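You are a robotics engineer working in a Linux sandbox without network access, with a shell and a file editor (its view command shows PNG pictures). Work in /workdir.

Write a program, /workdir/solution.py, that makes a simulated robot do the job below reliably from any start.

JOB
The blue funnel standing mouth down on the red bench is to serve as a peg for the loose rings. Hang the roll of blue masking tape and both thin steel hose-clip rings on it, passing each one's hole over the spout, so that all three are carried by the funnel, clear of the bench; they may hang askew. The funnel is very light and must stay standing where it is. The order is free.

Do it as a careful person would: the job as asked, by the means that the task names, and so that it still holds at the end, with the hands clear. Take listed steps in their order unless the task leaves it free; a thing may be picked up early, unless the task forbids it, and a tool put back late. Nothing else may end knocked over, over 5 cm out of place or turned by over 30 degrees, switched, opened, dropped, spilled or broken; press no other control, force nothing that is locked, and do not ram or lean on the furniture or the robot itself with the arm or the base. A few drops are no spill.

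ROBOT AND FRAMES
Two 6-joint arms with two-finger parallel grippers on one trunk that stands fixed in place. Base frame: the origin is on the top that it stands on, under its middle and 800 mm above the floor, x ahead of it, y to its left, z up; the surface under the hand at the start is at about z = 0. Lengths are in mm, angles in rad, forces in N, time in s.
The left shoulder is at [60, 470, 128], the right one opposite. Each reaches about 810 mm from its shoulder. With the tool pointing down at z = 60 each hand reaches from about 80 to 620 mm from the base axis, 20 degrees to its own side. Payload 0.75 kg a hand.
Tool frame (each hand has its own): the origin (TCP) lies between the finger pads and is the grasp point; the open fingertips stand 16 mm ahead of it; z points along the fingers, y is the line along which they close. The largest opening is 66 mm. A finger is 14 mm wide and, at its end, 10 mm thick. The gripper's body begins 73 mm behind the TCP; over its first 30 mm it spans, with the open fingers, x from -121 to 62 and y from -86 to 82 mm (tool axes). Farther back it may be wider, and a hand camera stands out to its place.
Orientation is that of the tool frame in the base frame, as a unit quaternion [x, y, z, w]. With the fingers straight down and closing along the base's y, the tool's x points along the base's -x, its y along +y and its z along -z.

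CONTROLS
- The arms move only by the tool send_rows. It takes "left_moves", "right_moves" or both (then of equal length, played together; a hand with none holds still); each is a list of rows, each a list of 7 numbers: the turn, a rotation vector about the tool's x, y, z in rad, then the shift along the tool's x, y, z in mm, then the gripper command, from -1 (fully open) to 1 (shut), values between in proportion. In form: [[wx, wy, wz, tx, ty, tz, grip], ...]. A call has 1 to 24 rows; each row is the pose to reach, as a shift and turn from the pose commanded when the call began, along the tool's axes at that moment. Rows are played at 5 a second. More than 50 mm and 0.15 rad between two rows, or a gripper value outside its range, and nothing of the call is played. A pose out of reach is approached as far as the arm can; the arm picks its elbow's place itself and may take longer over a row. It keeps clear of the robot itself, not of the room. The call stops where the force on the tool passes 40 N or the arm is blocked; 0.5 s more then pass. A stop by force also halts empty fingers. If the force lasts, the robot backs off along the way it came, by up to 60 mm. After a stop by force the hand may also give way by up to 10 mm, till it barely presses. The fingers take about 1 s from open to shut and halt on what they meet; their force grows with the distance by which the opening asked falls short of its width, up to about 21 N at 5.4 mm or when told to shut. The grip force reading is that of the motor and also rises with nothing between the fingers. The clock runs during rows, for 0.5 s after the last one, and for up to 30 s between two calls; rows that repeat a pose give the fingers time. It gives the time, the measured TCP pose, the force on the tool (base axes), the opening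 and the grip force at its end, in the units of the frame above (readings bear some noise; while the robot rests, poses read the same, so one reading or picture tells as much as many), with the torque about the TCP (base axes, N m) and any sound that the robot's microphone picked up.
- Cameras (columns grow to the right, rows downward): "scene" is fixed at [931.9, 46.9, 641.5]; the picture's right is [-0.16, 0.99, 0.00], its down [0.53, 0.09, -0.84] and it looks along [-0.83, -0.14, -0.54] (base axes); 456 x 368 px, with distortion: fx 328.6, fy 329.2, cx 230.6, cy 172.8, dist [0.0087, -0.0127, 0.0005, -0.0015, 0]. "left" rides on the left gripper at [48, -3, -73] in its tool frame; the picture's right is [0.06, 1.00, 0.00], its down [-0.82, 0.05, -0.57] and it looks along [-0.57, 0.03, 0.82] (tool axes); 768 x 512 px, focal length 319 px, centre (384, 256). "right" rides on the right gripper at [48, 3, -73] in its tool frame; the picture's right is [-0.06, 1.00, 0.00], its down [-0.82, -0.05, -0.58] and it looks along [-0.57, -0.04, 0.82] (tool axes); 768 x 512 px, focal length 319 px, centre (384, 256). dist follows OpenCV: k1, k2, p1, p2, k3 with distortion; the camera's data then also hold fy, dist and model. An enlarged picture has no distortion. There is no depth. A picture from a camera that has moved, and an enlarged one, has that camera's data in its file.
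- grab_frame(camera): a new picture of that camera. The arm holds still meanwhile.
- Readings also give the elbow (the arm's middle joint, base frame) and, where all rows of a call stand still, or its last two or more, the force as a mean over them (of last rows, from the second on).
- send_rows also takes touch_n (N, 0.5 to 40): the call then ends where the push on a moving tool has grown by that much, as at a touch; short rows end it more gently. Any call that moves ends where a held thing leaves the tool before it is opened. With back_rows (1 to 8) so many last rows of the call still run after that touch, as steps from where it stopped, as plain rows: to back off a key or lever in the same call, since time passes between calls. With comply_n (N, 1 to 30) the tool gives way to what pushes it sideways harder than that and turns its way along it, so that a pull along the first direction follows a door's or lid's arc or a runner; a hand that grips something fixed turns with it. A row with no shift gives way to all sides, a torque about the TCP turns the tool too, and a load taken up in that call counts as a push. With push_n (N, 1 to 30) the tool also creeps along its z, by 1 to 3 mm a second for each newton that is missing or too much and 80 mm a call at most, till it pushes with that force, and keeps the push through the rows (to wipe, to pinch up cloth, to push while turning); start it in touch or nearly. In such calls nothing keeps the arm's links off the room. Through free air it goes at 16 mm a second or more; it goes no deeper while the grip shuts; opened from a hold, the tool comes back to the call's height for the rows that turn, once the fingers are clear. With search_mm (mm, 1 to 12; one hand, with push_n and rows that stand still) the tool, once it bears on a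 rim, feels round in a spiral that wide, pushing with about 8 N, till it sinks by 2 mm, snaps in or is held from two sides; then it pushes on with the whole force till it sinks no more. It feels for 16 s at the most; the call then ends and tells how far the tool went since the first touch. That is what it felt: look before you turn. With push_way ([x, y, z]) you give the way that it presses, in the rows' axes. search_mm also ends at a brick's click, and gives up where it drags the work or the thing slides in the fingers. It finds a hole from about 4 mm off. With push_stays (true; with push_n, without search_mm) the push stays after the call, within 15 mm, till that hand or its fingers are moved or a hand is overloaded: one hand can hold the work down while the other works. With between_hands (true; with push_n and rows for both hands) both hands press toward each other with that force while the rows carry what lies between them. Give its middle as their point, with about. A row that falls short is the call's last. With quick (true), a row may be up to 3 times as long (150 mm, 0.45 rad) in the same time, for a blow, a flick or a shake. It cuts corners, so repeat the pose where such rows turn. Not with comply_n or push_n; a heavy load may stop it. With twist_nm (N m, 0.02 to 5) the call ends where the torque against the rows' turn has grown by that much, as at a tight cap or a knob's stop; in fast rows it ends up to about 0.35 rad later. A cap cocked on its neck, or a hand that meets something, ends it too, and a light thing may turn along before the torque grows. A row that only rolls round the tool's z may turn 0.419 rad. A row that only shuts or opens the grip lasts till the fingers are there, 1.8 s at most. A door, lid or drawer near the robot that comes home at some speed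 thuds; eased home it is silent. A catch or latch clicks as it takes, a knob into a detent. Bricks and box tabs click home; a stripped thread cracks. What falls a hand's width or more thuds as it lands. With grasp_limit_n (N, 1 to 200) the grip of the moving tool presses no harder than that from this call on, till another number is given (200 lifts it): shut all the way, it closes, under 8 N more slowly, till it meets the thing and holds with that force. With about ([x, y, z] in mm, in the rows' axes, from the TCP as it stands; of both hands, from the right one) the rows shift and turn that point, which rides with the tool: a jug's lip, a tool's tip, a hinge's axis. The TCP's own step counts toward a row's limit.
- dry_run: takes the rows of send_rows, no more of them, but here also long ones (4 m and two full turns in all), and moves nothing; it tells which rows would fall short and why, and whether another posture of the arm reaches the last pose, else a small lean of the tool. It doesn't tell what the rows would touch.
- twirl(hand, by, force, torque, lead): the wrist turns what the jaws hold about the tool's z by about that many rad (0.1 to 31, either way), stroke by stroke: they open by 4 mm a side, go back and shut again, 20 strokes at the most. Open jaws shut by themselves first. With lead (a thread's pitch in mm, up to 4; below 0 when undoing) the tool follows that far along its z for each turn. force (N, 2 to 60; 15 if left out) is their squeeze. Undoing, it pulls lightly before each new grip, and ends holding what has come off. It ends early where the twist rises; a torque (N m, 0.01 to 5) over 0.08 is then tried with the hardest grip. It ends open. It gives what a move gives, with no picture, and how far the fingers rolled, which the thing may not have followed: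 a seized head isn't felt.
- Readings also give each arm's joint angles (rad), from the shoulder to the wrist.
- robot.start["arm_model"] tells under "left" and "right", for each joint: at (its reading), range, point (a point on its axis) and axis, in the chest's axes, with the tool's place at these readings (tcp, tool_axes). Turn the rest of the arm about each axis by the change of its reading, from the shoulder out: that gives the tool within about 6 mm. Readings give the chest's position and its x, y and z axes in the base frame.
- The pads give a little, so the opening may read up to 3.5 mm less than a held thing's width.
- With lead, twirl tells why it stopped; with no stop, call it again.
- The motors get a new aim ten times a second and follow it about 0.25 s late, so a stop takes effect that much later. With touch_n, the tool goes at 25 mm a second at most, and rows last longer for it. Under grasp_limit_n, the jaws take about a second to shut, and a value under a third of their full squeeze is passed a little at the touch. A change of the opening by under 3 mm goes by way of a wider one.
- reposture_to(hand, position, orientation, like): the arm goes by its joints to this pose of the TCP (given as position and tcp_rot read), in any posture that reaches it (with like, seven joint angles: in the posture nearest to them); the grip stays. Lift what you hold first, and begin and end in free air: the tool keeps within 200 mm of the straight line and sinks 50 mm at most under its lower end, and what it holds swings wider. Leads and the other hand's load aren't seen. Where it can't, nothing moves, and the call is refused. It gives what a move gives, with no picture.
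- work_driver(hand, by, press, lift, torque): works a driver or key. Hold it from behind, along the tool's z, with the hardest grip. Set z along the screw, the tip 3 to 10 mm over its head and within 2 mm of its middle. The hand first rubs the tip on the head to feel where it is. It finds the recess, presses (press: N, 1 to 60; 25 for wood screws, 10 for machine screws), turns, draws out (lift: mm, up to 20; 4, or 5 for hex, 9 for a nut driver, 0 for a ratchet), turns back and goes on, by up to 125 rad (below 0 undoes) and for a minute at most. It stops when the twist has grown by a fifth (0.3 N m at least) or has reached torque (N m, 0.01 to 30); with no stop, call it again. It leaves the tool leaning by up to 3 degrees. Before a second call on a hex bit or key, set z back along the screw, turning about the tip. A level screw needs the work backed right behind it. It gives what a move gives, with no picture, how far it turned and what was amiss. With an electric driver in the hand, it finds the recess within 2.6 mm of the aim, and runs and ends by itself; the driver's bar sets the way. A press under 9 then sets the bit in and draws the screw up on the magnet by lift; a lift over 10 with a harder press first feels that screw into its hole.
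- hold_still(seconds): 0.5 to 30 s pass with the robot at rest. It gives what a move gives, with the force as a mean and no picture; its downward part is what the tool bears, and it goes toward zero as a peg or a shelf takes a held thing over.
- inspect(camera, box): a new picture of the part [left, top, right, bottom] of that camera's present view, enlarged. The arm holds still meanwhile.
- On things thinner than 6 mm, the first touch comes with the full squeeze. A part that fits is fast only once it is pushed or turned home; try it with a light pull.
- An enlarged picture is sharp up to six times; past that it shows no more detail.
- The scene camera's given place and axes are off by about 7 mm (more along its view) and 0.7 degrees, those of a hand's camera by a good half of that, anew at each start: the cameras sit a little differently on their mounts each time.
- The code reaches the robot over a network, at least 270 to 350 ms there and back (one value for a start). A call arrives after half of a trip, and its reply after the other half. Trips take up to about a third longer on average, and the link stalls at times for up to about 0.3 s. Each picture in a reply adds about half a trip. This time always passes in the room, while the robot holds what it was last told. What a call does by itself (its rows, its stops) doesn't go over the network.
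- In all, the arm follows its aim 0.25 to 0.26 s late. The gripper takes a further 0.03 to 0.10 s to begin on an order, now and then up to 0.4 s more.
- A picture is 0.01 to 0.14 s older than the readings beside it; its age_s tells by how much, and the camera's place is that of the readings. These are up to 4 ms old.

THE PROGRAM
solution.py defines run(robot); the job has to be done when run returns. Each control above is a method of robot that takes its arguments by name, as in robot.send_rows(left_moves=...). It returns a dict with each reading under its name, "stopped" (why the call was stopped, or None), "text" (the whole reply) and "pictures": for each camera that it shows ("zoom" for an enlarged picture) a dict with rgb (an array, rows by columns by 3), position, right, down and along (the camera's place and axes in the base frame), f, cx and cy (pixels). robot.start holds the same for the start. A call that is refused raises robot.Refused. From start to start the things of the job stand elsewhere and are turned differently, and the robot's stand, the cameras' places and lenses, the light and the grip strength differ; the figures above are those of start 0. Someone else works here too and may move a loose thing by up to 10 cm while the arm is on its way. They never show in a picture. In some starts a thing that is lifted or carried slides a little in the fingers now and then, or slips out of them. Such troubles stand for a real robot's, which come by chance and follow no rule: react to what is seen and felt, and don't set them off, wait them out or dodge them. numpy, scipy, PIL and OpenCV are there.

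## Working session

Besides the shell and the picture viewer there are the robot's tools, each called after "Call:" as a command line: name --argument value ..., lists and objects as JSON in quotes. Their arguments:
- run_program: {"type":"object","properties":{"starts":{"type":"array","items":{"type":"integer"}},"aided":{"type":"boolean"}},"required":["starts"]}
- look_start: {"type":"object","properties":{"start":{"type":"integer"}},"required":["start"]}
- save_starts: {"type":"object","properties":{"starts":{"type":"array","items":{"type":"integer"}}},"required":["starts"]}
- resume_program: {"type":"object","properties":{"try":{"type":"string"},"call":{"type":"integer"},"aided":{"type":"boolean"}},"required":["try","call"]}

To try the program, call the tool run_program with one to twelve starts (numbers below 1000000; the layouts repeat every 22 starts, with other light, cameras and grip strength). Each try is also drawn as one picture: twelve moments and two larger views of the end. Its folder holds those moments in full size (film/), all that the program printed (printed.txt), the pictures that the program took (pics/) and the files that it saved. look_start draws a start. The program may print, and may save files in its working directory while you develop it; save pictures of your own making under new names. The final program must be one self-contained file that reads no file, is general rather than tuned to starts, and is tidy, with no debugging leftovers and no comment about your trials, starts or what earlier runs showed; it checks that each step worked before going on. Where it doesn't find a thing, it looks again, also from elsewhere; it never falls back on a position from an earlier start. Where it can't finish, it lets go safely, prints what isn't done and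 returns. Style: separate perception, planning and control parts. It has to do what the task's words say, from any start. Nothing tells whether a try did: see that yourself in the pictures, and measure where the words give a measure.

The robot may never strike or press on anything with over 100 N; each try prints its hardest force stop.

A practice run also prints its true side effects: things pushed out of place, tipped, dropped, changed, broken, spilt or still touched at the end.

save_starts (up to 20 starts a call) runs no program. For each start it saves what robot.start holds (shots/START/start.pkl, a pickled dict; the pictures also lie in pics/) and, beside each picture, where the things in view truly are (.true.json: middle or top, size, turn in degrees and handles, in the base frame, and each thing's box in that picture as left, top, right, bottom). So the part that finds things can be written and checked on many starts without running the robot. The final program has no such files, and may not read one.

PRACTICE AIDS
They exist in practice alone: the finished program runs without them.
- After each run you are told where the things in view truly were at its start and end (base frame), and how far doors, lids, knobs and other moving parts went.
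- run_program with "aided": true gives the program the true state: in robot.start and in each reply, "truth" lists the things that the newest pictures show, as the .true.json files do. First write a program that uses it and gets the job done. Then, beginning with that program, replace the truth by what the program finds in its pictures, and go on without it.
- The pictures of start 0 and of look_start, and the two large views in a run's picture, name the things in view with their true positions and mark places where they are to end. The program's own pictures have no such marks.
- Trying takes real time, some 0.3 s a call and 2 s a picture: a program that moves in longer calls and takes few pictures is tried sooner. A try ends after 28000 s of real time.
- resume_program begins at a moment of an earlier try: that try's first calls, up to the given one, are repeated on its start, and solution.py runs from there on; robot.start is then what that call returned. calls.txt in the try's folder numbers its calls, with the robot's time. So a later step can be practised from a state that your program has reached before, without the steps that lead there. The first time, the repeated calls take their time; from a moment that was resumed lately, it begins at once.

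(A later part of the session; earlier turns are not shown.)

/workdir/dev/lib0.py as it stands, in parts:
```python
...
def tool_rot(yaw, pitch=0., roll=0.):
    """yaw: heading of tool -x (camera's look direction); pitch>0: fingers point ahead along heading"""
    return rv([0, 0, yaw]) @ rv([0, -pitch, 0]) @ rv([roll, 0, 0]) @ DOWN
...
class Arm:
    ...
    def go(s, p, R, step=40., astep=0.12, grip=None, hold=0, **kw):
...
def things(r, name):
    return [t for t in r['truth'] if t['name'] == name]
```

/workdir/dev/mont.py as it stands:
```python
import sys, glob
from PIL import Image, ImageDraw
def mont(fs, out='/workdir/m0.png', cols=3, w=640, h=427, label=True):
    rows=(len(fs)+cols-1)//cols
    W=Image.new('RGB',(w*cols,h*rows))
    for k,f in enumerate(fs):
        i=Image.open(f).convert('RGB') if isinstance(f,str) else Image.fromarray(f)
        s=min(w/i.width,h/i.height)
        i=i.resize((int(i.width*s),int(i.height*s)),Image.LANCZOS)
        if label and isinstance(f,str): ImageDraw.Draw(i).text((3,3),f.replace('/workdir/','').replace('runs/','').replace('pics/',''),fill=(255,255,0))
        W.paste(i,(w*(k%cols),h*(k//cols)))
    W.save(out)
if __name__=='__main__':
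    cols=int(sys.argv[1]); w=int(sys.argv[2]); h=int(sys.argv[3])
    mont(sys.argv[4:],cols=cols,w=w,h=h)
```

View /workdir/m0.png

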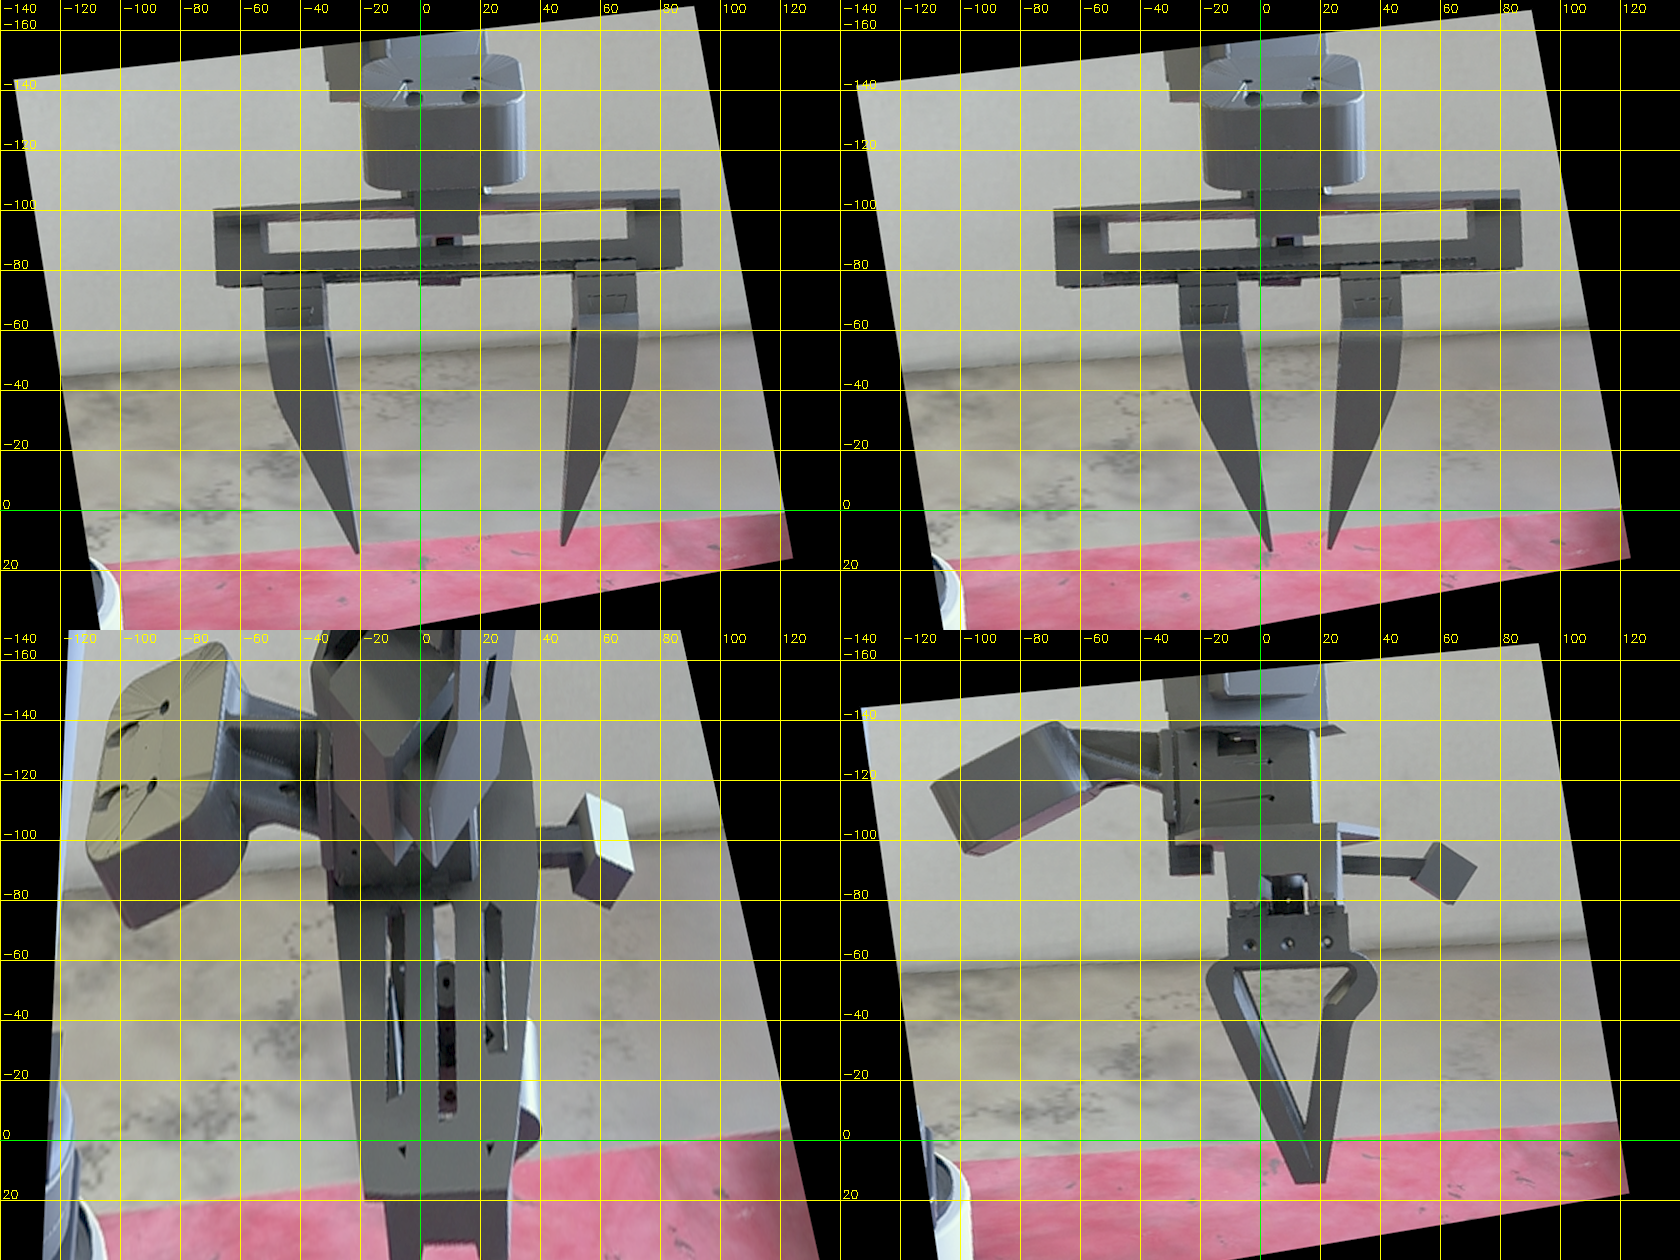

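```bash
cd /workdir && cat > dev/v2.py <<'EOF'
import pickle, numpy as np, cv2, sys, json, glob
sys.path.insert(0,'/workdir/dev')
from mont import mont
from PIL import Image
from scipy.optimize import least_squares
def load(f):
    c=json.load(open(f.replace('.png','.json')))
    c={k:(np.array(v) if isinstance(v,list) else v) for k,v in c.items()}
    c['rgb']=np.array(Image.open(f).convert('RGB')); return c
def proj(c, p):
    d = np.array(p) - c['position']
    z = d @ c['along']
    return np.stack([c['cx'] + c['f'] * (d @ c['right']) / z, c['cy'] + c['f'] * (d @ c['down']) / z],-1)
def circ(c,ctr,r,n=72):
    a=np.linspace(0,2*np.pi,n); return proj(c,ctr+np.stack([r*np.cos(a),r*np.sin(a),0*a],-1))
if __name__=='__main__':
    fs=sorted(glob.glob('/workdir/runs/008_start0/pics/*zoom.png'))[-4:]
    out=pickle.load(open('/workdir/runs/008_start0/grip.pkl','rb'))
    ims=[cv2.resize(load(f)['rgb'],None,fx=1.5,fy=1.5,interpolation=cv2.INTER_CUBIC) for f in fs[:2]]+[out[0][5]['rgb'],out[1][5]['rgb']]
    mont(ims,cols=2,w=768,h=552)
    print(fs)
EOF
python3 dev/v2.py
```

```text
['/workdir/runs/008_start0/pics/017_zoom.png', '/workdir/runs/008_start0/pics/018_zoom.png', '/workdir/runs/008_start0/pics/019_zoom.png', '/workdir/runs/008_start0/pics/020_zoom.png']
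```

View /workdir/m0.png

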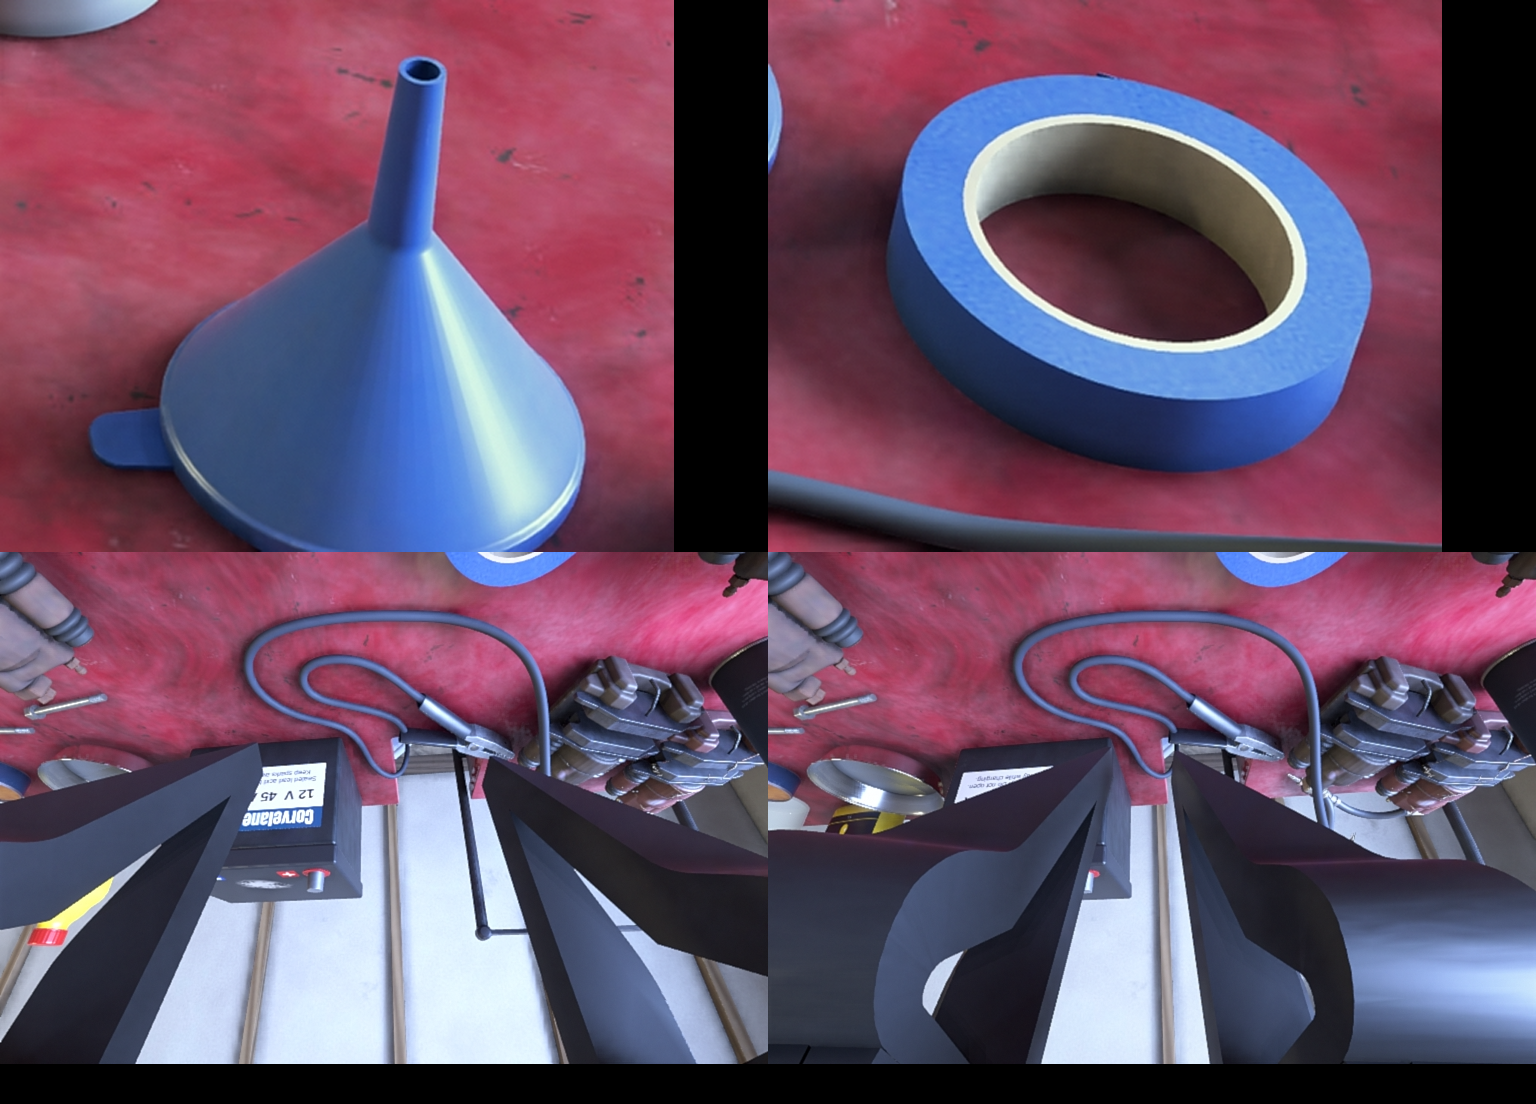

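```bash
cd /workdir && cat > dev/v3.py <<'EOF'
from v2 import *
def blue(im):
    f=im.astype(np.float32); return (f[...,2]-f[...,0])/(f[...,2]+f[...,0]+20)
def render(c,ctr,prof,ss=2):
    h,w=c['rgb'].shape[:2]; m=np.zeros((h*ss,w*ss),np.uint8)
    for (r0,z0),(r1,z1) in zip(prof[:-1],prof[1:]):
        pts=np.vstack([circ(c,ctr+[0,0,z0],r0),circ(c,ctr+[0,0,z1],r1)])
        cv2.fillConvexPoly(m,cv2.convexHull(np.round(((pts)*ss-0.5)*16).astype(np.int32)),255,cv2.LINE_AA,4)
    return cv2.resize(m,(w,h),interpolation=cv2.INTER_AREA)/255.
from scipy.optimize import minimize
ims=[]
for f,ctr in (('/workdir/runs/008_start0/pics/017_zoom.png',[219,112,0]),('/workdir/runs/005_start2/pics/002_zoom.png',[210,63,0]),('/workdir/runs/005_start31/pics/002_zoom.png',[168,318,0])):
    c=load(f); b=(blue(c['rgb'])>0.0).astype(float); ctr=np.array(ctr,float)
    def prof(x): return [(57.5,0),(57.5,x[3]),(x[4],x[5]),(x[6],x[7])]
    x=np.array([0,0,0,7,8,72,5.7,125.])
    def cost(x,): 
        m=render(c,ctr+x[:3],prof(x)); return np.abs(m-b).sum()
    r=minimize(lambda y:cost(np.r_[y,x[3:]]),x[:3],method='Nelder-Mead',options=dict(initial_simplex=np.vstack([np.zeros(3),8*np.eye(3)])))
    x[:3]=r.x
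    for k in range(2):
        r=minimize(cost,x,method='Nelder-Mead',options=dict(initial_simplex=x+np.vstack([np.zeros(8),1.5*np.eye(8)]),maxfev=800)); x=r.x
    print(x.round(1),r.fun)
    im=c['rgb'].copy()
    for rr,z in prof(x): cv2.polylines(im,[circ(c,ctr+x[:3]+[0,0,z],rr).round().astype(np.int32)],True,(255,255,0),1)
    ims.append(im)
for s in (6,20,22):
    c=load(f'/workdir/shots/{s}/pics/000_scene.png'); im=cv2.resize(c['rgb'],None,fx=2,fy=2,interpolation=cv2.INTER_CUBIC)
    for ctr,pr in (([0,0,0],[(45,0),(45,45),(38,85),(25,115),(16,130),(16,400)]),([60,470,0],[(105,0),(105,11),(68,11),(68,75),(50,128)])):
        for rr,z in pr: cv2.polylines(im,[(2*circ(c,np.array(ctr)+[0,0,z],rr)).round().astype(np.int32)],True,(255,255,0),1)
    ims.append(im)
mont(ims,cols=3,w=640,h=520)
EOF
cd dev && python3 v3.py
```

```text
[  2.1   2.9   8.7   5.8   8.3  71.5   5.9 124.7] 4414.988235294119
[-15.8  -8.4   5.6   5.9   8.6  72.1   6.2 125.3] 20829.52549019608
[ -2.6  -1.5   7.1   6.8   8.1  70.9   6.6 125.3] 33371.26666666666
```

View /workdir/m0.png

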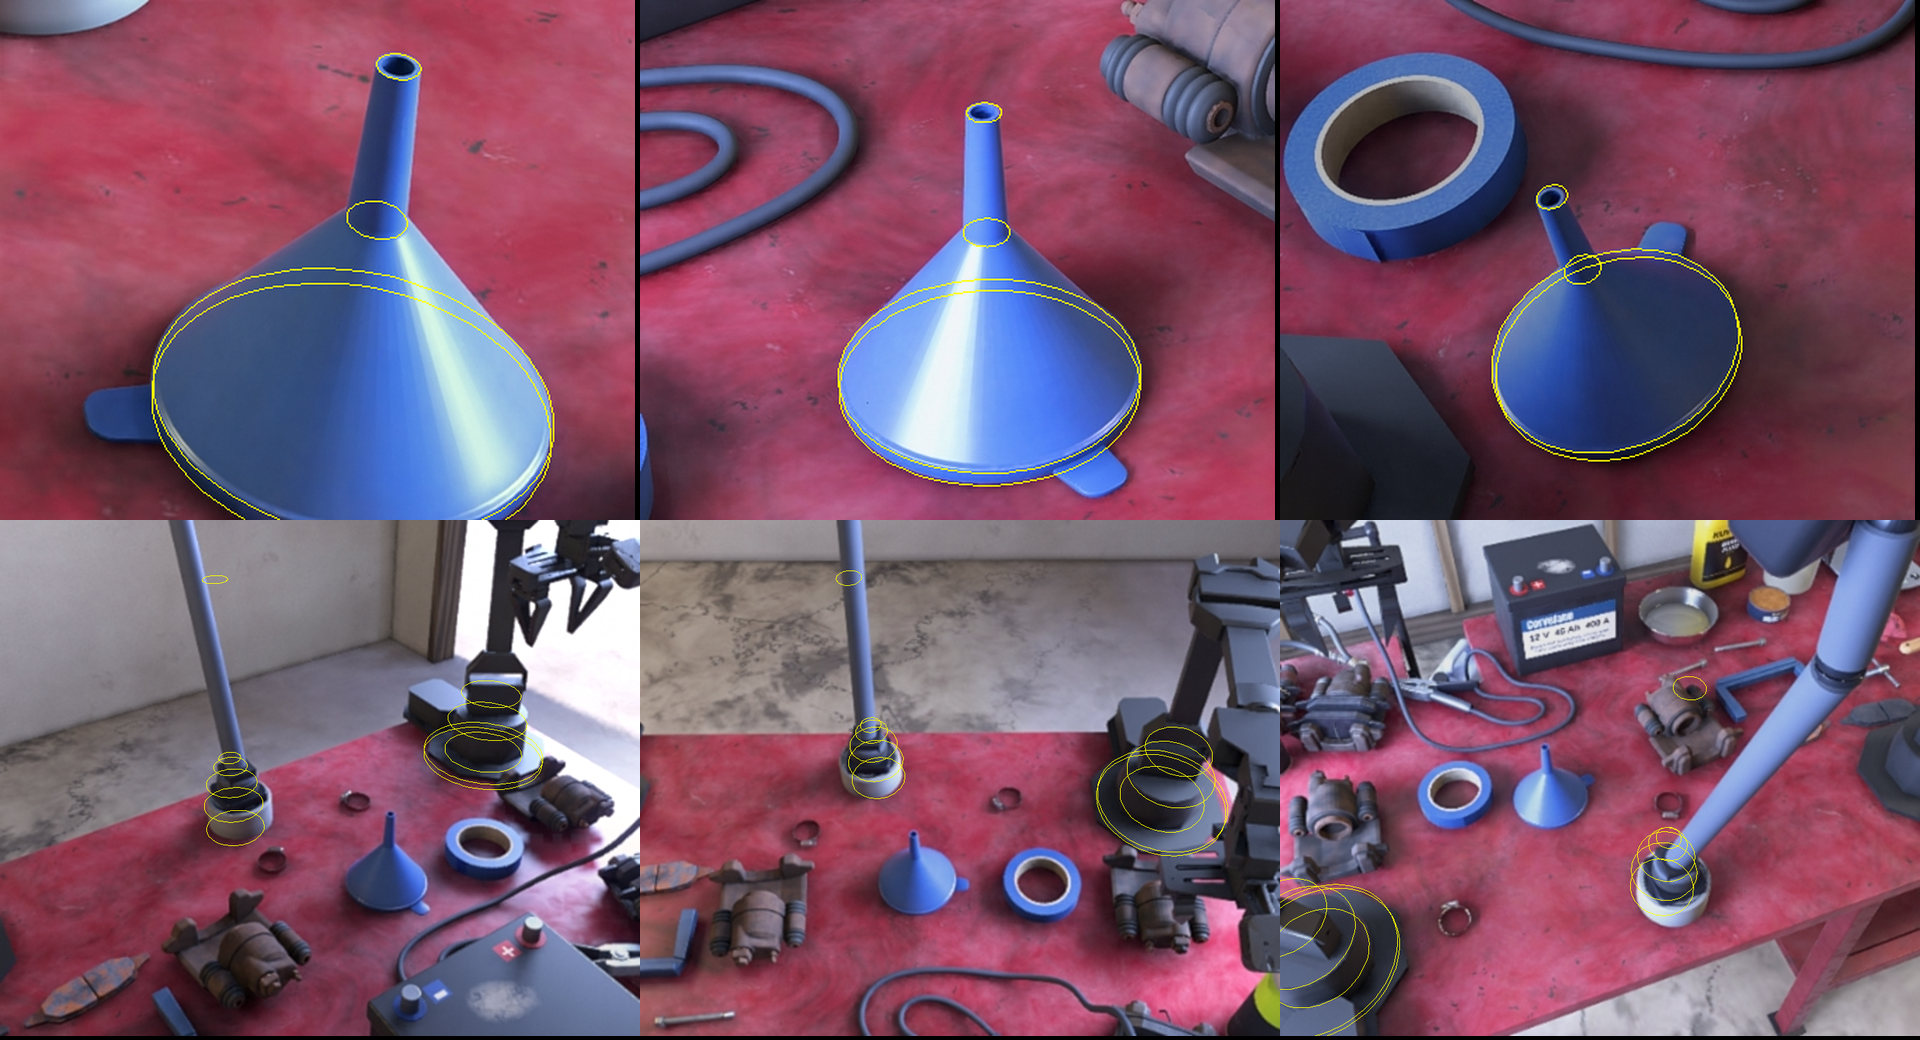

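```bash
mkdir -p /workdir/dev/parts && cd /workdir/dev && cat > e4.py <<'EOF'
SH = np.array([60, 470, 128.])
def zoom_at(robot, cam, c, P, half):
    u = proj(c, P); s = c['f'] * half / ((P - c['position']) @ c['along'])
    h, w = c['rgb'].shape[:2]
    box = [int(max(0, u[0] - s * w / h)), int(max(0, u[1] - s)), int(min(w, u[0] + s * w / h)), int(min(h, u[1] + s))]
    if box[2] - box[0] < 20 or box[3] - box[1] < 20: return None
    return robot.inspect(camera=cam, box=box)
def run(robot):
    L = Arm(robot, 'left')
    rng = np.random.default_rng(int(robot.start['left_position'][0] * 10))
    data = []
    truth = {}
    def note(r):
        for n in ('funnel', 'masking tape', 'hose clip'):
            ts = things(r, n)
            if len(ts) >= (2 if n == 'hose clip' else 1): truth[n] = ts
    note(robot.start)
    def rec(tag, r, cam):
        if r is None: return
        note(r)
        c = r['pictures'][cam]
        data.append(dict(tag=tag, cam=c, p=L.p, R=L.R, q=L.q, w=L.w, cp=L.cp, truth=dict(truth)))
        return c
    sc = rec('scene', robot.start, 'scene')
    rec('start', robot.start, 'left')
    for P in ([100, -80, 0], [80, 140, 0], [100, 340, 0]):
        rec('scenezoom', zoom_at(robot, 'scene', sc, np.array(P, float), 130), 'zoom')
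    def azim(p): return np.arctan2(p[1] - 470, p[0] - 60)
    def goto(p, yaw, pitch):
        p = np.array(p, float); R = tool_rot(yaw, pitch)
        if np.linalg.norm((p - L.cp)[:2]) > 60:
            z = 230
            if L.cp[2] < z - 20: L.go([*L.cp[:2], z], L.cR)
            a0, a1 = azim(L.cp), azim(p)
            if abs(a0 - a1) > 0.6:
                a = (a0 + a1) / 2
                L.go(SH + [300 * np.cos(a), 300 * np.sin(a), z - 128], tool_rot(a))
            if p[2] < z - 20: L.go([*p[:2], z], R)
        L.go(p, R, hold=2)
    def look(tag, P=None, half=None):
        c = rec(tag, robot.grab_frame(camera='left'), 'left')
        if P is not None: rec(tag + 'zoom', zoom_at(robot, 'left', c, P, half), 'zoom')
    for r, a, z, pitch in ((220, -0.25, 230, -0.5), (220, -0.9, 230, -0.5), (220, -1.45, 230, -0.5), (300, -1.35, 270, -0.1)):
        goto(SH + [r * np.cos(a), r * np.sin(a), z - 128], a, pitch); look('survey')
    goto([200, 130, 270], -0.3, -0.1); look('survey')
    t = truth['funnel'][0]; y = np.radians(t['yaw'])
    F = np.array(t['centre']) * [1, 1, 0] - 10 * np.array([np.cos(y), np.sin(y), 0])
    for k in range(2):
        yaw = azim(F) + rng.uniform(-1.5, 1.5); h = np.array([np.cos(yaw), np.sin(yaw), 0])
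        goto(F + h * (0, 30)[k] + [0, 0, 175], yaw, (0, -0.45)[k]); look('funnel')
    T = np.array(truth['masking tape'][0]['centre']) * [1, 1, 0]
    yaw = azim(T) + rng.uniform(-1, 1); h = np.array([np.cos(yaw), np.sin(yaw), 0])
    goto(T + h * 40 + [0, 0, 150], yaw, -0.45); look('tape')
    for i in range(2):
        C = np.array(truth['hose clip'][i]['centre']) * [1, 1, 0]
        r = np.linalg.norm((C - SH)[:2]); yaw = azim(C); h = np.array([np.cos(yaw), np.sin(yaw), 0])
        pitch = -0.5 if r < 170 else (0.35 if r > 500 else 0.)
        R = tool_rot(yaw, pitch)
        for d in (150, 85):
            if pitch < 0 and d < 150: d = 130
            p = C - R[:, 2] * d + h * 10
            if min(np.linalg.norm((p - F)[:2]), np.linalg.norm((p + 100 * h - F)[:2])) < 70 and d < 150: continue
            if np.linalg.norm((p + 100 * h)[:2]) < 75: continue
            goto(p, yaw, pitch); look('clip', C + [0, 0, 6], 45)
    pickle.dump(data, open('data.pkl', 'wb'))
EOF
cat lib0.py e4.py > ../solution.py
```

```text
(no output)
```

Call:
run_program --starts '[0,1,2,3,5,17]' --aided true

```text
start 0: the program ran to its end; ended at 53 s after 39 calls; force stops 0; side effects: none; picture: runs/009_start0/film.png
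truly, at the start (base frame, mm): masking tape middle [270.0, 250.0, 13.0], turned -90.0 degrees; funnel middle [221.0, 102.0, 63.0], turned -78.0 degrees; hose clip middle [139.0, -53.0, 6.0], turned -114.0 degrees; hose clip middle [66.0, 296.0, 6.0], turned 86.0 degrees; C-clamp screw middle [278.0, -477.0, 13.0], turned to 0.0 degrees (shut 0.0, open 16920.0); tin of brake grease middle [515.0, -430.0, 15.0], turned -80.0 degrees; pink shop rag middle [404.0, -605.0, 14.0]; caliper guide pin middle [435.0, -329.0, 7.0], turned -99.0 degrees; measuring jug middle [605.0, -525.0, 73.0], turned -20.0 degrees; C-clamp foot middle [274.0, -371.0, 13.0], slid to 0.0 (shut 0.0, open 118.0); blue C-clamp middle [307.0, -318.0, 13.0], turned -88.0 degrees; lid middle [650.0, -385.0, 216.0], turned -82.0 degrees; black worn brake pad middle [195.0, -480.0, 5.0], turned -97.0 degrees; spray button middle [441.0, 523.0, 214.0], slid to -0.0 (shut 0.0, open 3.0); brake fluid bottle middle [650.0, -385.0, 112.0], turned -82.0 degrees; old dirty brake caliper right sleeve middle [285.0, 379.0, 35.0], slid to 0.0 (shut 0.0, open 58.0)
truly, at the end (base frame, mm): masking tape middle [270.0, 250.0, 13.0], turned -90.0 degrees; funnel middle [221.0, 102.0, 63.0], turned -78.0 degrees; hose clip middle [139.0, -53.0, 6.0], turned -114.0 degrees; hose clip middle [66.0, 296.0, 6.0], turned 86.0 degrees; C-clamp screw middle [278.0, -477.0, 13.0], turned to 0.0 degrees (shut 0.0, open 16920.0); tin of brake grease middle [515.0, -430.0, 15.0], turned -80.0 degrees; old dirty brake caliper right sleeve middle [285.0, 379.0, 35.0], slid to 0.0 (shut 0.0, open 58.0); old dirty brake caliper middle [264.0, 429.0, 36.0], turned -94.0 degrees; pink shop rag middle [404.0, -605.0, 14.0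]; caliper guide pin middle [435.0, -329.0, 7.0], turned -99.0 degrees; measuring jug middle [605.0, -525.0, 73.0], turned -20.0 degrees; C-clamp foot middle [274.0, -371.0, 13.0], slid to 0.0 (shut 0.0, open 118.0); blue C-clamp middle [307.0, -318.0, 13.0], turned -88.0 degrees; lid middle [650.0, -385.0, 216.0], turned -82.0 degrees; old dirty brake caliper bleed screw middle [333.0, 402.0, 39.0], turned to 0.0 degrees (shut 0.0, open 90.0); black worn brake pad middle [195.0, -480.0, 5.0], turned -97.0 degrees
truly, parts that move: C-clamp screw turns from 0 (shut) to 16920 (open) degrees: 0 at the start, 0 to 0 on the way, 0 at the end; C-clamp foot slides from 0 (shut) to 118 (open) mm: 0 at the start, 0 to 0 on the way, 0 at the end; spray button slides from 0 (shut) to 3 (open) mm: -0 at the start, -0 to -0 on the way, -0 at the end; old dirty brake caliper right sleeve slides from 0 (shut) to 58 (open) mm: 0 at the start, 0 to 0 on the way, 0 at the end; old dirty brake caliper piston slides from 0 (shut) to 16 (open) mm: 8.4 at the start, 8.4 to 8.4 on the way, 8.4 at the end; old dirty brake caliper bleed screw turns from 0 (shut) to 90 (open) degrees: 0 at the start, 0 to 0 on the way, 0 at the end; old dirty brake caliper left sleeve slides from 0 (shut) to 58 (open) mm: 0 at the start, 0 to 0 on the way, 0 at the end; vernier slider slides from 0 (shut) to 150 (open) mm: 30 at the start, 30 to 30 on the way, 30 at the end

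start 1: the program ran to its end; ended at 56 s after 42 calls; force stops 0; side effects: none; picture: runs/009_start1/film.png
truly, at the start (base frame, mm): masking tape middle [270.0, 450.0, 13.0], turned -90.0 degrees; funnel middle [196.0, 281.0, 63.0], turned -179.0 degrees; hose clip middle [2.0, 228.0, 6.0], turned -76.0 degrees; hose clip middle [169.0, 420.0, 6.0], turned 39.0 degrees; pink shop rag middle [404.0, -405.0, 14.0]; wire brush middle [305.0, -515.0, 20.0], turned -86.0 degrees; parts scale tare button middle [489.0, -555.0, 19.0], slid to -0.0 (shut 0.0, open 2.0); grease brush middle [410.0, -610.0, 5.0], turned -82.0 degrees; parts scale middle [575.0, -500.0, 9.0], turned -90.0 degrees; vernier gauge middle [207.0, -501.0, 3.0], turned -87.0 degrees; vernier slider middle [213.0, -455.0, 4.0], slid to 30.0 (shut 0.0, open 150.0); measuring jug middle [605.0, -325.0, 73.0], turned -20.0 degrees; C-clamp screw middle [278.0, -277.0, 13.0], turned to 0.0 degrees (shut 0.0, open 16920.0); tin of brake grease middle [515.0, -230.0, 15.0], turned -80.0 degrees; black worn brake pad middle [195.0, -280.0, 5.0], turned -97.0 degrees; old rusty brake caliper left sleeve middle [293.0, 118.0, 35.0], slid to 0.0 (shut 0.0, open 58.0)
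truly, at the end (base frame, mm): masking tape middle [270.0, 450.0, 13.0], turned -90.0 degrees; funnel middle [196.0, 281.0, 63.0], turned -179.0 degrees; hose clip middle [2.0, 228.0, 6.0], turned -76.0 degrees; hose clip middle [169.0, 420.0, 6.0], turned 39.0 degrees; pink shop rag middle [404.0, -405.0, 14.0]; old dirty brake caliper right sleeve middle [285.0, 579.0, 35.0], slid to 0.0 (shut 0.0, open 58.0); wire brush middle [305.0, -515.0, 20.0], turned -86.0 degrees; parts scale tare button middle [489.0, -555.0, 19.0], slid to -0.0 (shut 0.0, open 2.0); grease brush middle [410.0, -610.0, 5.0], turned -82.0 degrees; old dirty brake caliper piston middle [263.0, 629.0, 37.0], slid to 8.4 (shut 0.0, open 16.0); old dirty brake caliper middle [264.0, 629.0, 36.0], turned -94.0 degrees; parts scale middle [575.0, -500.0, 9.0], turned -90.0 degrees; vernier gauge middle [207.0, -501.0, 3.0], turned -87.0 degrees; vernier slider middle [213.0, -455.0, 4.0], slid to 30.0 (shut 0.0, open 150.0); red clamp lead middle [489.0, 384.0, -9.0]; black charger clamp middle [497.0, 446.0, 12.0], turned 56.0 degrees
truly, parts that move: parts scale tare button slides from 0 (shut) to 2 (open) mm: -0 at the start, -0 to -0 on the way, -0 at the end; vernier slider slides from 0 (shut) to 150 (open) mm: 30 at the start, 30 to 30 on the way, 30 at the end; C-clamp screw turns from 0 (shut) to 16920 (open) degrees: 0 at the start, 0 to 0 on the way, 0 at the end; old rusty brake caliper left sleeve slides from 0 (shut) to 58 (open) mm: 0 at the start, 0 to 0 on the way, 0 at the end; old dirty brake caliper right sleeve slides from 0 (shut) to 58 (open) mm: 0 at the start, 0 to 0 on the way, 0 at the end; old dirty brake caliper bleed screw turns from 0 (shut) to 90 (open) degrees: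 0 at the start, 0 to 0 on the way, 0 at the end; old dirty brake caliper piston slides from 0 (shut) to 16 (open) mm: 8.4 at the start, 8.4 to 8.4 on the way, 8.4 at the end; old rusty brake caliper bleed screw turns from 0 (shut) to 90 (open) degrees: 0 at the start, 0 to 0 on the way, 0 at the end

start 2: the program ran to its end; ended at 42 s after 31 calls; force stops 0; side effects: none; picture: runs/009_start2/film.png
truly, at the start (base frame, mm): masking tape middle [256.0, 247.0, 13.0], turned -71.0 degrees; funnel middle [200.0, 63.0, 63.0], turned -179.0 degrees; hose clip middle [137.0, -63.0, 6.0], turned 93.0 degrees; hose clip middle [41.0, 168.0, 6.0], turned 38.0 degrees; C-clamp screw middle [278.0, -477.0, 13.0], turned to 0.0 degrees (shut 0.0, open 16920.0); tin of brake grease middle [515.0, -430.0, 15.0], turned -80.0 degrees; old dirty brake caliper right sleeve middle [285.0, 379.0, 35.0], slid to 0.0 (shut 0.0, open 58.0); pink shop rag middle [404.0, -605.0, 14.0]; old dirty brake caliper bleed screw middle [333.0, 402.0, 39.0], turned to 0.0 degrees (shut 0.0, open 90.0); caliper guide pin middle [435.0, -329.0, 7.0], turned -99.0 degrees; old dirty brake caliper piston middle [263.0, 429.0, 37.0], slid to 8.4 (shut 0.0, open 16.0); C-clamp foot middle [274.0, -371.0, 13.0], slid to 0.0 (shut 0.0, open 118.0); measuring jug middle [605.0, -525.0, 73.0], turned -20.0 degrees; blue C-clamp middle [307.0, -318.0, 13.0], turned -88.0 degrees; old dirty brake caliper middle [264.0, 429.0, 36.0], turned -94.0 degrees; lid middle [650.0, -385.0, 216.0], turned -82.0 degrees
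truly, at the end (base frame, mm): masking tape middle [256.0, 247.0, 13.0], turned -71.0 degrees; funnel middle [200.0, 63.0, 63.0], turned -179.0 degrees; hose clip middle [137.0, -63.0, 6.0], turned 93.0 degrees; hose clip middle [41.0, 168.0, 6.0], turned 38.0 degrees; old rusty brake caliper left sleeve middle [293.0, -82.0, 35.0], slid to 0.0 (shut 0.0, open 58.0); old rusty brake caliper middle [274.0, -134.0, 36.0], turned -83.0 degrees; old rusty brake caliper piston middle [273.0, -134.0, 37.0], slid to 8.4 (shut 0.0, open 16.0); old rusty brake caliper right sleeve middle [305.0, -179.0, 35.0], slid to 0.0 (shut 0.0, open 58.0); C-clamp screw middle [278.0, -477.0, 13.0], turned to 0.0 degrees (shut 0.0, open 16920.0); tin of brake grease middle [515.0, -430.0, 15.0], turned -80.0 degrees; pink shop rag middle [404.0, -605.0, 14.0]; caliper guide pin middle [435.0, -329.0, 7.0], turned -99.0 degrees; C-clamp foot middle [274.0, -371.0, 13.0], slid to 0.0 (shut 0.0, open 118.0); measuring jug middle [605.0, -525.0, 73.0], turned -20.0 degrees; blue C-clamp middle [307.0, -318.0, 13.0], turned -88.0 degrees; lid middle [650.0, -385.0, 216.0], turned -82.0 degrees
truly, parts that move: C-clamp screw turns from 0 (shut) to 16920 (open) degrees: 0 at the start, 0 to 0 on the way, 0 at the end; old dirty brake caliper right sleeve slides from 0 (shut) to 58 (open) mm: 0 at the start, 0 to 0 on the way, 0 at the end; old dirty brake caliper bleed screw turns from 0 (shut) to 90 (open) degrees: 0 at the start, 0 to 0 on the way, 0 at the end; old dirty brake caliper piston slides from 0 (shut) to 16 (open) mm: 8.4 at the start, 8.4 to 8.4 on the way, 8.4 at the end; C-clamp foot slides from 0 (shut) to 118 (open) mm: 0 at the start, 0 to 0 on the way, 0 at the end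; old dirty brake caliper left sleeve slides from 0 (shut) to 58 (open) mm: 0 at the start, 0 to 0 on the way, 0 at the end; old rusty brake caliper piston slides from 0 (shut) to 16 (open) mm: 8.4 at the start, 8.4 to 8.4 on the way, 8.4 at the end; old rusty brake caliper left sleeve slides from 0 (shut) to 58 (open) mm: 0 at the start, 0 to 0 on the way, 0 at the end

start 3: the program ran to its end; ended at 41 s after 30 calls; force stops 0; side effects: none; picture: runs/009_start3/film.png
truly, at the start (base frame, mm): masking tape middle [246.0, 480.0, 13.0], turned -179.0 degrees; funnel middle [136.0, 241.0, 63.0], turned 178.0 degrees; hose clip middle [-4.0, 174.0, 6.0], turned -87.0 degrees; hose clip middle [89.0, 345.0, 6.0], turned -16.0 degrees; pink shop rag middle [404.0, -405.0, 14.0]; wire brush middle [305.0, -515.0, 20.0], turned -86.0 degrees; parts scale tare button middle [489.0, -555.0, 19.0], slid to -0.0 (shut 0.0, open 2.0); grease brush middle [410.0, -610.0, 5.0], turned -82.0 degrees; parts scale middle [575.0, -500.0, 9.0], turned -90.0 degrees; vernier gauge middle [207.0, -501.0, 3.0], turned -87.0 degrees; vernier slider middle [213.0, -455.0, 4.0], slid to 30.0 (shut 0.0, open 150.0); measuring jug middle [605.0, -325.0, 73.0], turned -20.0 degrees; C-clamp screw middle [278.0, -277.0, 13.0], turned to 0.0 degrees (shut 0.0, open 16920.0); tin of brake grease middle [515.0, -230.0, 15.0], turned -80.0 degrees; black worn brake pad middle [195.0, -280.0, 5.0], turned -97.0 degrees; old rusty brake caliper left sleeve middle [293.0, 118.0, 35.0], slid to 0.0 (shut 0.0, open 58.0)
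truly, at the end (base frame, mm): masking tape middle [246.0, 480.0, 13.0], turned -179.0 degrees; funnel middle [136.0, 241.0, 63.0], turned 178.0 degrees; hose clip middle [-4.0, 174.0, 6.0], turned -87.0 degrees; hose clip middle [89.0, 345.0, 6.0], turned -16.0 degrees; pink shop rag middle [404.0, -405.0, 14.0]; wire brush middle [305.0, -515.0, 20.0], turned -86.0 degrees; parts scale tare button middle [489.0, -555.0, 19.0], slid to -0.0 (shut 0.0, open 2.0); grease brush middle [410.0, -610.0, 5.0], turned -82.0 degrees; parts scale middle [575.0, -500.0, 9.0], turned -90.0 degrees; vernier gauge middle [207.0, -501.0, 3.0], turned -87.0 degrees; vernier slider middle [213.0, -455.0, 4.0], slid to 30.0 (shut 0.0, open 150.0); measuring jug middle [605.0, -325.0, 73.0], turned -20.0 degrees; old rusty brake caliper middle [274.0, 66.0, 36.0], turned -83.0 degrees; C-clamp screw middle [278.0, -277.0, 13.0], turned to 0.0 degrees (shut 0.0, open 16920.0); tin of brake grease middle [515.0, -230.0, 15.0], turned -80.0 degrees; black worn brake pad middle [195.0, -280.0, 5.0], turned -97.0 degrees
truly, parts that move: parts scale tare button slides from 0 (shut) to 2 (open) mm: -0 at the start, -0 to -0 on the way, -0 at the end; vernier slider slides from 0 (shut) to 150 (open) mm: 30 at the start, 30 to 30 on the way, 30 at the end; C-clamp screw turns from 0 (shut) to 16920 (open) degrees: 0 at the start, 0 to 0 on the way, 0 at the end; old rusty brake caliper left sleeve slides from 0 (shut) to 58 (open) mm: 0 at the start, 0 to 0 on the way, 0 at the end; old dirty brake caliper right sleeve slides from 0 (shut) to 58 (open) mm: 0 at the start, 0 to 0 on the way, 0 at the end; old dirty brake caliper bleed screw turns from 0 (shut) to 90 (open) degrees: 0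 at the start, 0 to 0 on the way, 0 at the end; old dirty brake caliper piston slides from 0 (shut) to 16 (open) mm: 8.4 at the start, 8.4 to 8.4 on the way, 8.4 at the end; old rusty brake caliper bleed screw turns from 0 (shut) to 90 (open) degrees: 0 at the start, 0 to 0 on the way, 0 at the end

start 5: the program ran to its end; ended at 55 s after 39 calls; force stops 0; side effects: none; picture: runs/009_start5/film.png
truly, at the start (base frame, mm): masking tape middle [270.0, 250.0, 13.0], turned -90.0 degrees; funnel middle [223.0, 82.0, 63.0], turned -30.0 degrees; hose clip middle [119.0, -126.0, 6.0], turned -137.0 degrees; hose clip middle [86.0, 186.0, 6.0], turned -95.0 degrees; spray button middle [441.0, 523.0, 214.0], slid to -0.0 (shut 0.0, open 3.0); C-clamp screw middle [278.0, -477.0, 13.0], turned to 0.0 degrees (shut 0.0, open 16920.0); tin of brake grease middle [515.0, -430.0, 15.0], turned -80.0 degrees; old dirty brake caliper bleed screw middle [333.0, 402.0, 39.0], turned to 0.0 degrees (shut 0.0, open 90.0); pink shop rag middle [404.0, -605.0, 14.0]; caliper guide pin middle [435.0, -329.0, 7.0], turned -99.0 degrees; brake cleaner can middle [441.0, 523.0, 103.0], turned -160.0 degrees; C-clamp foot middle [274.0, -371.0, 13.0], slid to 0.0 (shut 0.0, open 118.0); measuring jug middle [605.0, -525.0, 73.0], turned -20.0 degrees; blue C-clamp middle [307.0, -318.0, 13.0], turned -88.0 degrees; clean new outer brake pad middle [442.0, 407.0, 41.0], turned -110.0 degrees; old dirty brake caliper left sleeve middle [292.0, 476.0, 35.0], slid to 0.0 (shut 0.0, open 58.0)
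truly, at the end (base frame, mm): masking tape middle [270.0, 250.0, 13.0], turned -90.0 degrees; funnel middle [223.0, 82.0, 63.0], turned -30.0 degrees; hose clip middle [119.0, -126.0, 6.0], turned -137.0 degrees; hose clip middle [86.0, 186.0, 6.0], turned -95.0 degrees; C-clamp screw middle [278.0, -477.0, 13.0], turned to 0.0 degrees (shut 0.0, open 16920.0); tin of brake grease middle [515.0, -430.0, 15.0], turned -80.0 degrees; pink shop rag middle [404.0, -605.0, 14.0]; caliper guide pin middle [435.0, -329.0, 7.0], turned -99.0 degrees; C-clamp foot middle [274.0, -371.0, 13.0], slid to 0.0 (shut 0.0, open 118.0); measuring jug middle [605.0, -525.0, 73.0], turned -20.0 degrees; blue C-clamp middle [307.0, -318.0, 13.0], turned -88.0 degrees; black worn brake pad middle [195.0, -480.0, 5.0], turned -97.0 degrees; brake fluid bottle middle [650.0, -385.0, 112.0], turned -82.0 degrees; old dirty brake caliper middle [264.0, 429.0, 36.0], turned -94.0 degrees; rusty worn brake pad middle [200.0, -305.0, 5.0], turned -82.0 degrees; steel parts dish middle [530.0, -240.0, 21.0], turned -90.0 degrees
truly, parts that move: spray button slides from 0 (shut) to 3 (open) mm: -0 at the start, -0 to -0 on the way, -0 at the end; C-clamp screw turns from 0 (shut) to 16920 (open) degrees: 0 at the start, 0 to 0 on the way, 0 at the end; old dirty brake caliper bleed screw turns from 0 (shut) to 90 (open) degrees: 0 at the start, 0 to 0 on the way, 0 at the end; C-clamp foot slides from 0 (shut) to 118 (open) mm: 0 at the start, 0 to 0 on the way, 0 at the end; old dirty brake caliper left sleeve slides from 0 (shut) to 58 (open) mm: 0 at the start, 0 to 0 on the way, 0 at the end; old dirty brake caliper piston slides from 0 (shut) to 16 (open) mm: 8.4 at the start, 8.4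 to 8.4 on the way, 8.4 at the end; old dirty brake caliper right sleeve slides from 0 (shut) to 58 (open) mm: 0 at the start, 0 to 0 on the way, 0 at the end; vernier slider slides from 0 (shut) to 150 (open) mm: 30 at the start, 30 to 30 on the way, 30 at the end

start 17: the program ran to its end; ended at 50 s after 33 calls; force stops 0; side effects: none; picture: runs/009_start17/film.png
truly, at the start (base frame, mm): masking tape middle [244.0, 437.0, 13.0], turned -92.0 degrees; funnel middle [195.0, 276.0, 63.0], turned 6.0 degrees; hose clip middle [31.0, 137.0, 6.0], turned 39.0 degrees; hose clip middle [73.0, 342.0, 6.0], turned 133.0 degrees; pink shop rag middle [404.0, -405.0, 14.0]; wire brush middle [305.0, -515.0, 20.0], turned -86.0 degrees; parts scale tare button middle [489.0, -555.0, 19.0], slid to -0.0 (shut 0.0, open 2.0); grease brush middle [410.0, -610.0, 5.0], turned -82.0 degrees; parts scale middle [575.0, -500.0, 9.0], turned -90.0 degrees; measuring jug middle [605.0, -325.0, 73.0], turned -20.0 degrees; C-clamp screw middle [278.0, -277.0, 13.0], turned to 0.0 degrees (shut 0.0, open 16920.0); tin of brake grease middle [515.0, -230.0, 15.0], turned -80.0 degrees; spray button middle [441.0, 723.0, 214.0], slid to -0.0 (shut 0.0, open 3.0); old dirty brake caliper bleed screw middle [333.0, 602.0, 39.0], turned to 0.0 degrees (shut 0.0, open 90.0); red charger clamp middle [643.0, 552.0, 235.0], turned 25.0 degrees; black worn brake pad middle [195.0, -280.0, 5.0], turned -97.0 degrees
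truly, at the end (base frame, mm): masking tape middle [244.0, 437.0, 13.0], turned -92.0 degrees; funnel middle [195.0, 276.0, 63.0], turned 6.0 degrees; hose clip middle [31.0, 137.0, 6.0], turned 39.0 degrees; hose clip middle [73.0, 342.0, 6.0], turned 133.0 degrees; pink shop rag middle [404.0, -405.0, 14.0]; wire brush middle [305.0, -515.0, 20.0], turned -86.0 degrees; parts scale tare button middle [489.0, -555.0, 19.0], slid to -0.0 (shut 0.0, open 2.0); grease brush middle [410.0, -610.0, 5.0], turned -82.0 degrees; parts scale middle [575.0, -500.0, 9.0], turned -90.0 degrees; measuring jug middle [605.0, -325.0, 73.0], turned -20.0 degrees; old rusty brake caliper piston middle [273.0, 66.0, 37.0], slid to 8.4 (shut 0.0, open 16.0); old rusty brake caliper middle [274.0, 66.0, 36.0], turned -83.0 degrees; C-clamp screw middle [278.0, -277.0, 13.0], turned to 0.0 degrees (shut 0.0, open 16920.0); tin of brake grease middle [515.0, -230.0, 15.0], turned -80.0 degrees; black worn brake pad middle [195.0, -280.0, 5.0], turned -97.0 degrees; C-clamp foot middle [274.0, -171.0, 13.0], slid to 0.0 (shut 0.0, open 118.0)
truly, parts that move: parts scale tare button slides from 0 (shut) to 2 (open) mm: -0 at the start, -0 to -0 on the way, -0 at the end; C-clamp screw turns from 0 (shut) to 16920 (open) degrees: 0 at the start, 0 to 0 on the way, 0 at the end; spray button slides from 0 (shut) to 3 (open) mm: -0 at the start, -0 to -0 on the way, -0 at the end; old dirty brake caliper bleed screw turns from 0 (shut) to 90 (open) degrees: 0 at the start, 0 to 0 on the way, 0 at the end; old dirty brake caliper piston slides from 0 (shut) to 16 (open) mm: 8.4 at the start, 8.4 to 8.4 on the way, 8.4 at the end; old rusty brake caliper piston slides from 0 (shut) to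 16 (open) mm: 8.4 at the start, 8.4 to 8.4 on the way, 8.4 at the end; black clamp lever turns from 0 (shut) to 24 (open) degrees: -0 at the start, -0 to -0 on the way, -0 at the end; C-clamp foot slides from 0 (shut) to 118 (open) mm: 0 at the start, 0 to 0 on the way, 0 at the end
```

```bash
cd /workdir; cat > dev/v4.py <<'EOF'
from v2 import *
def truepos(d):
    t=d['truth']; f=t['funnel'][0]; y=np.radians(f['yaw'])
    F=np.array(f['centre'])*[1,1,0]-10*np.array([np.cos(y),np.sin(y),0])
    T=np.array(t['masking tape'][0]['centre'])*[1,1,0]
    Cs=[np.array(c['centre'])*[1,1,0]-4.3*np.array([-np.sin(np.radians(c['yaw'])),np.cos(np.radians(c['yaw'])),0]) for c in t['hose clip']]
    return F,T,Cs
def draw(im,c,ctr,r,col=(255,255,0)):
    if (ctr-c['position'])@c['along']>r+5:
        cv2.polylines(im,[(circ(c,ctr,r)*16-8).round().astype(np.int32)],True,col,1,cv2.LINE_AA,4)
if __name__=='__main__':
    ims=[]
    for s in sys.argv[1:]:
        D=pickle.load(open(f'/workdir/runs/009_start{s}/data.pkl','rb'))
        for d in D:
            if d['tag'] in('scene','start'): continue
            c=d['cam']; im=c['rgb'].copy(); F,T,Cs=truepos(d)
            if 'zoom' not in d['tag']:
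                draw(im,c,F,57.5); draw(im,c,F+[0,0,125],6); draw(im,c,T+[0,0,25],56)
                for C in Cs: draw(im,c,C+[0,0,12],20)
            ims.append(im)
    mont(ims,cols=4,w=480,h=320)
EOF
cd dev; python3 v4.py 17
```

```text
(no output)
```

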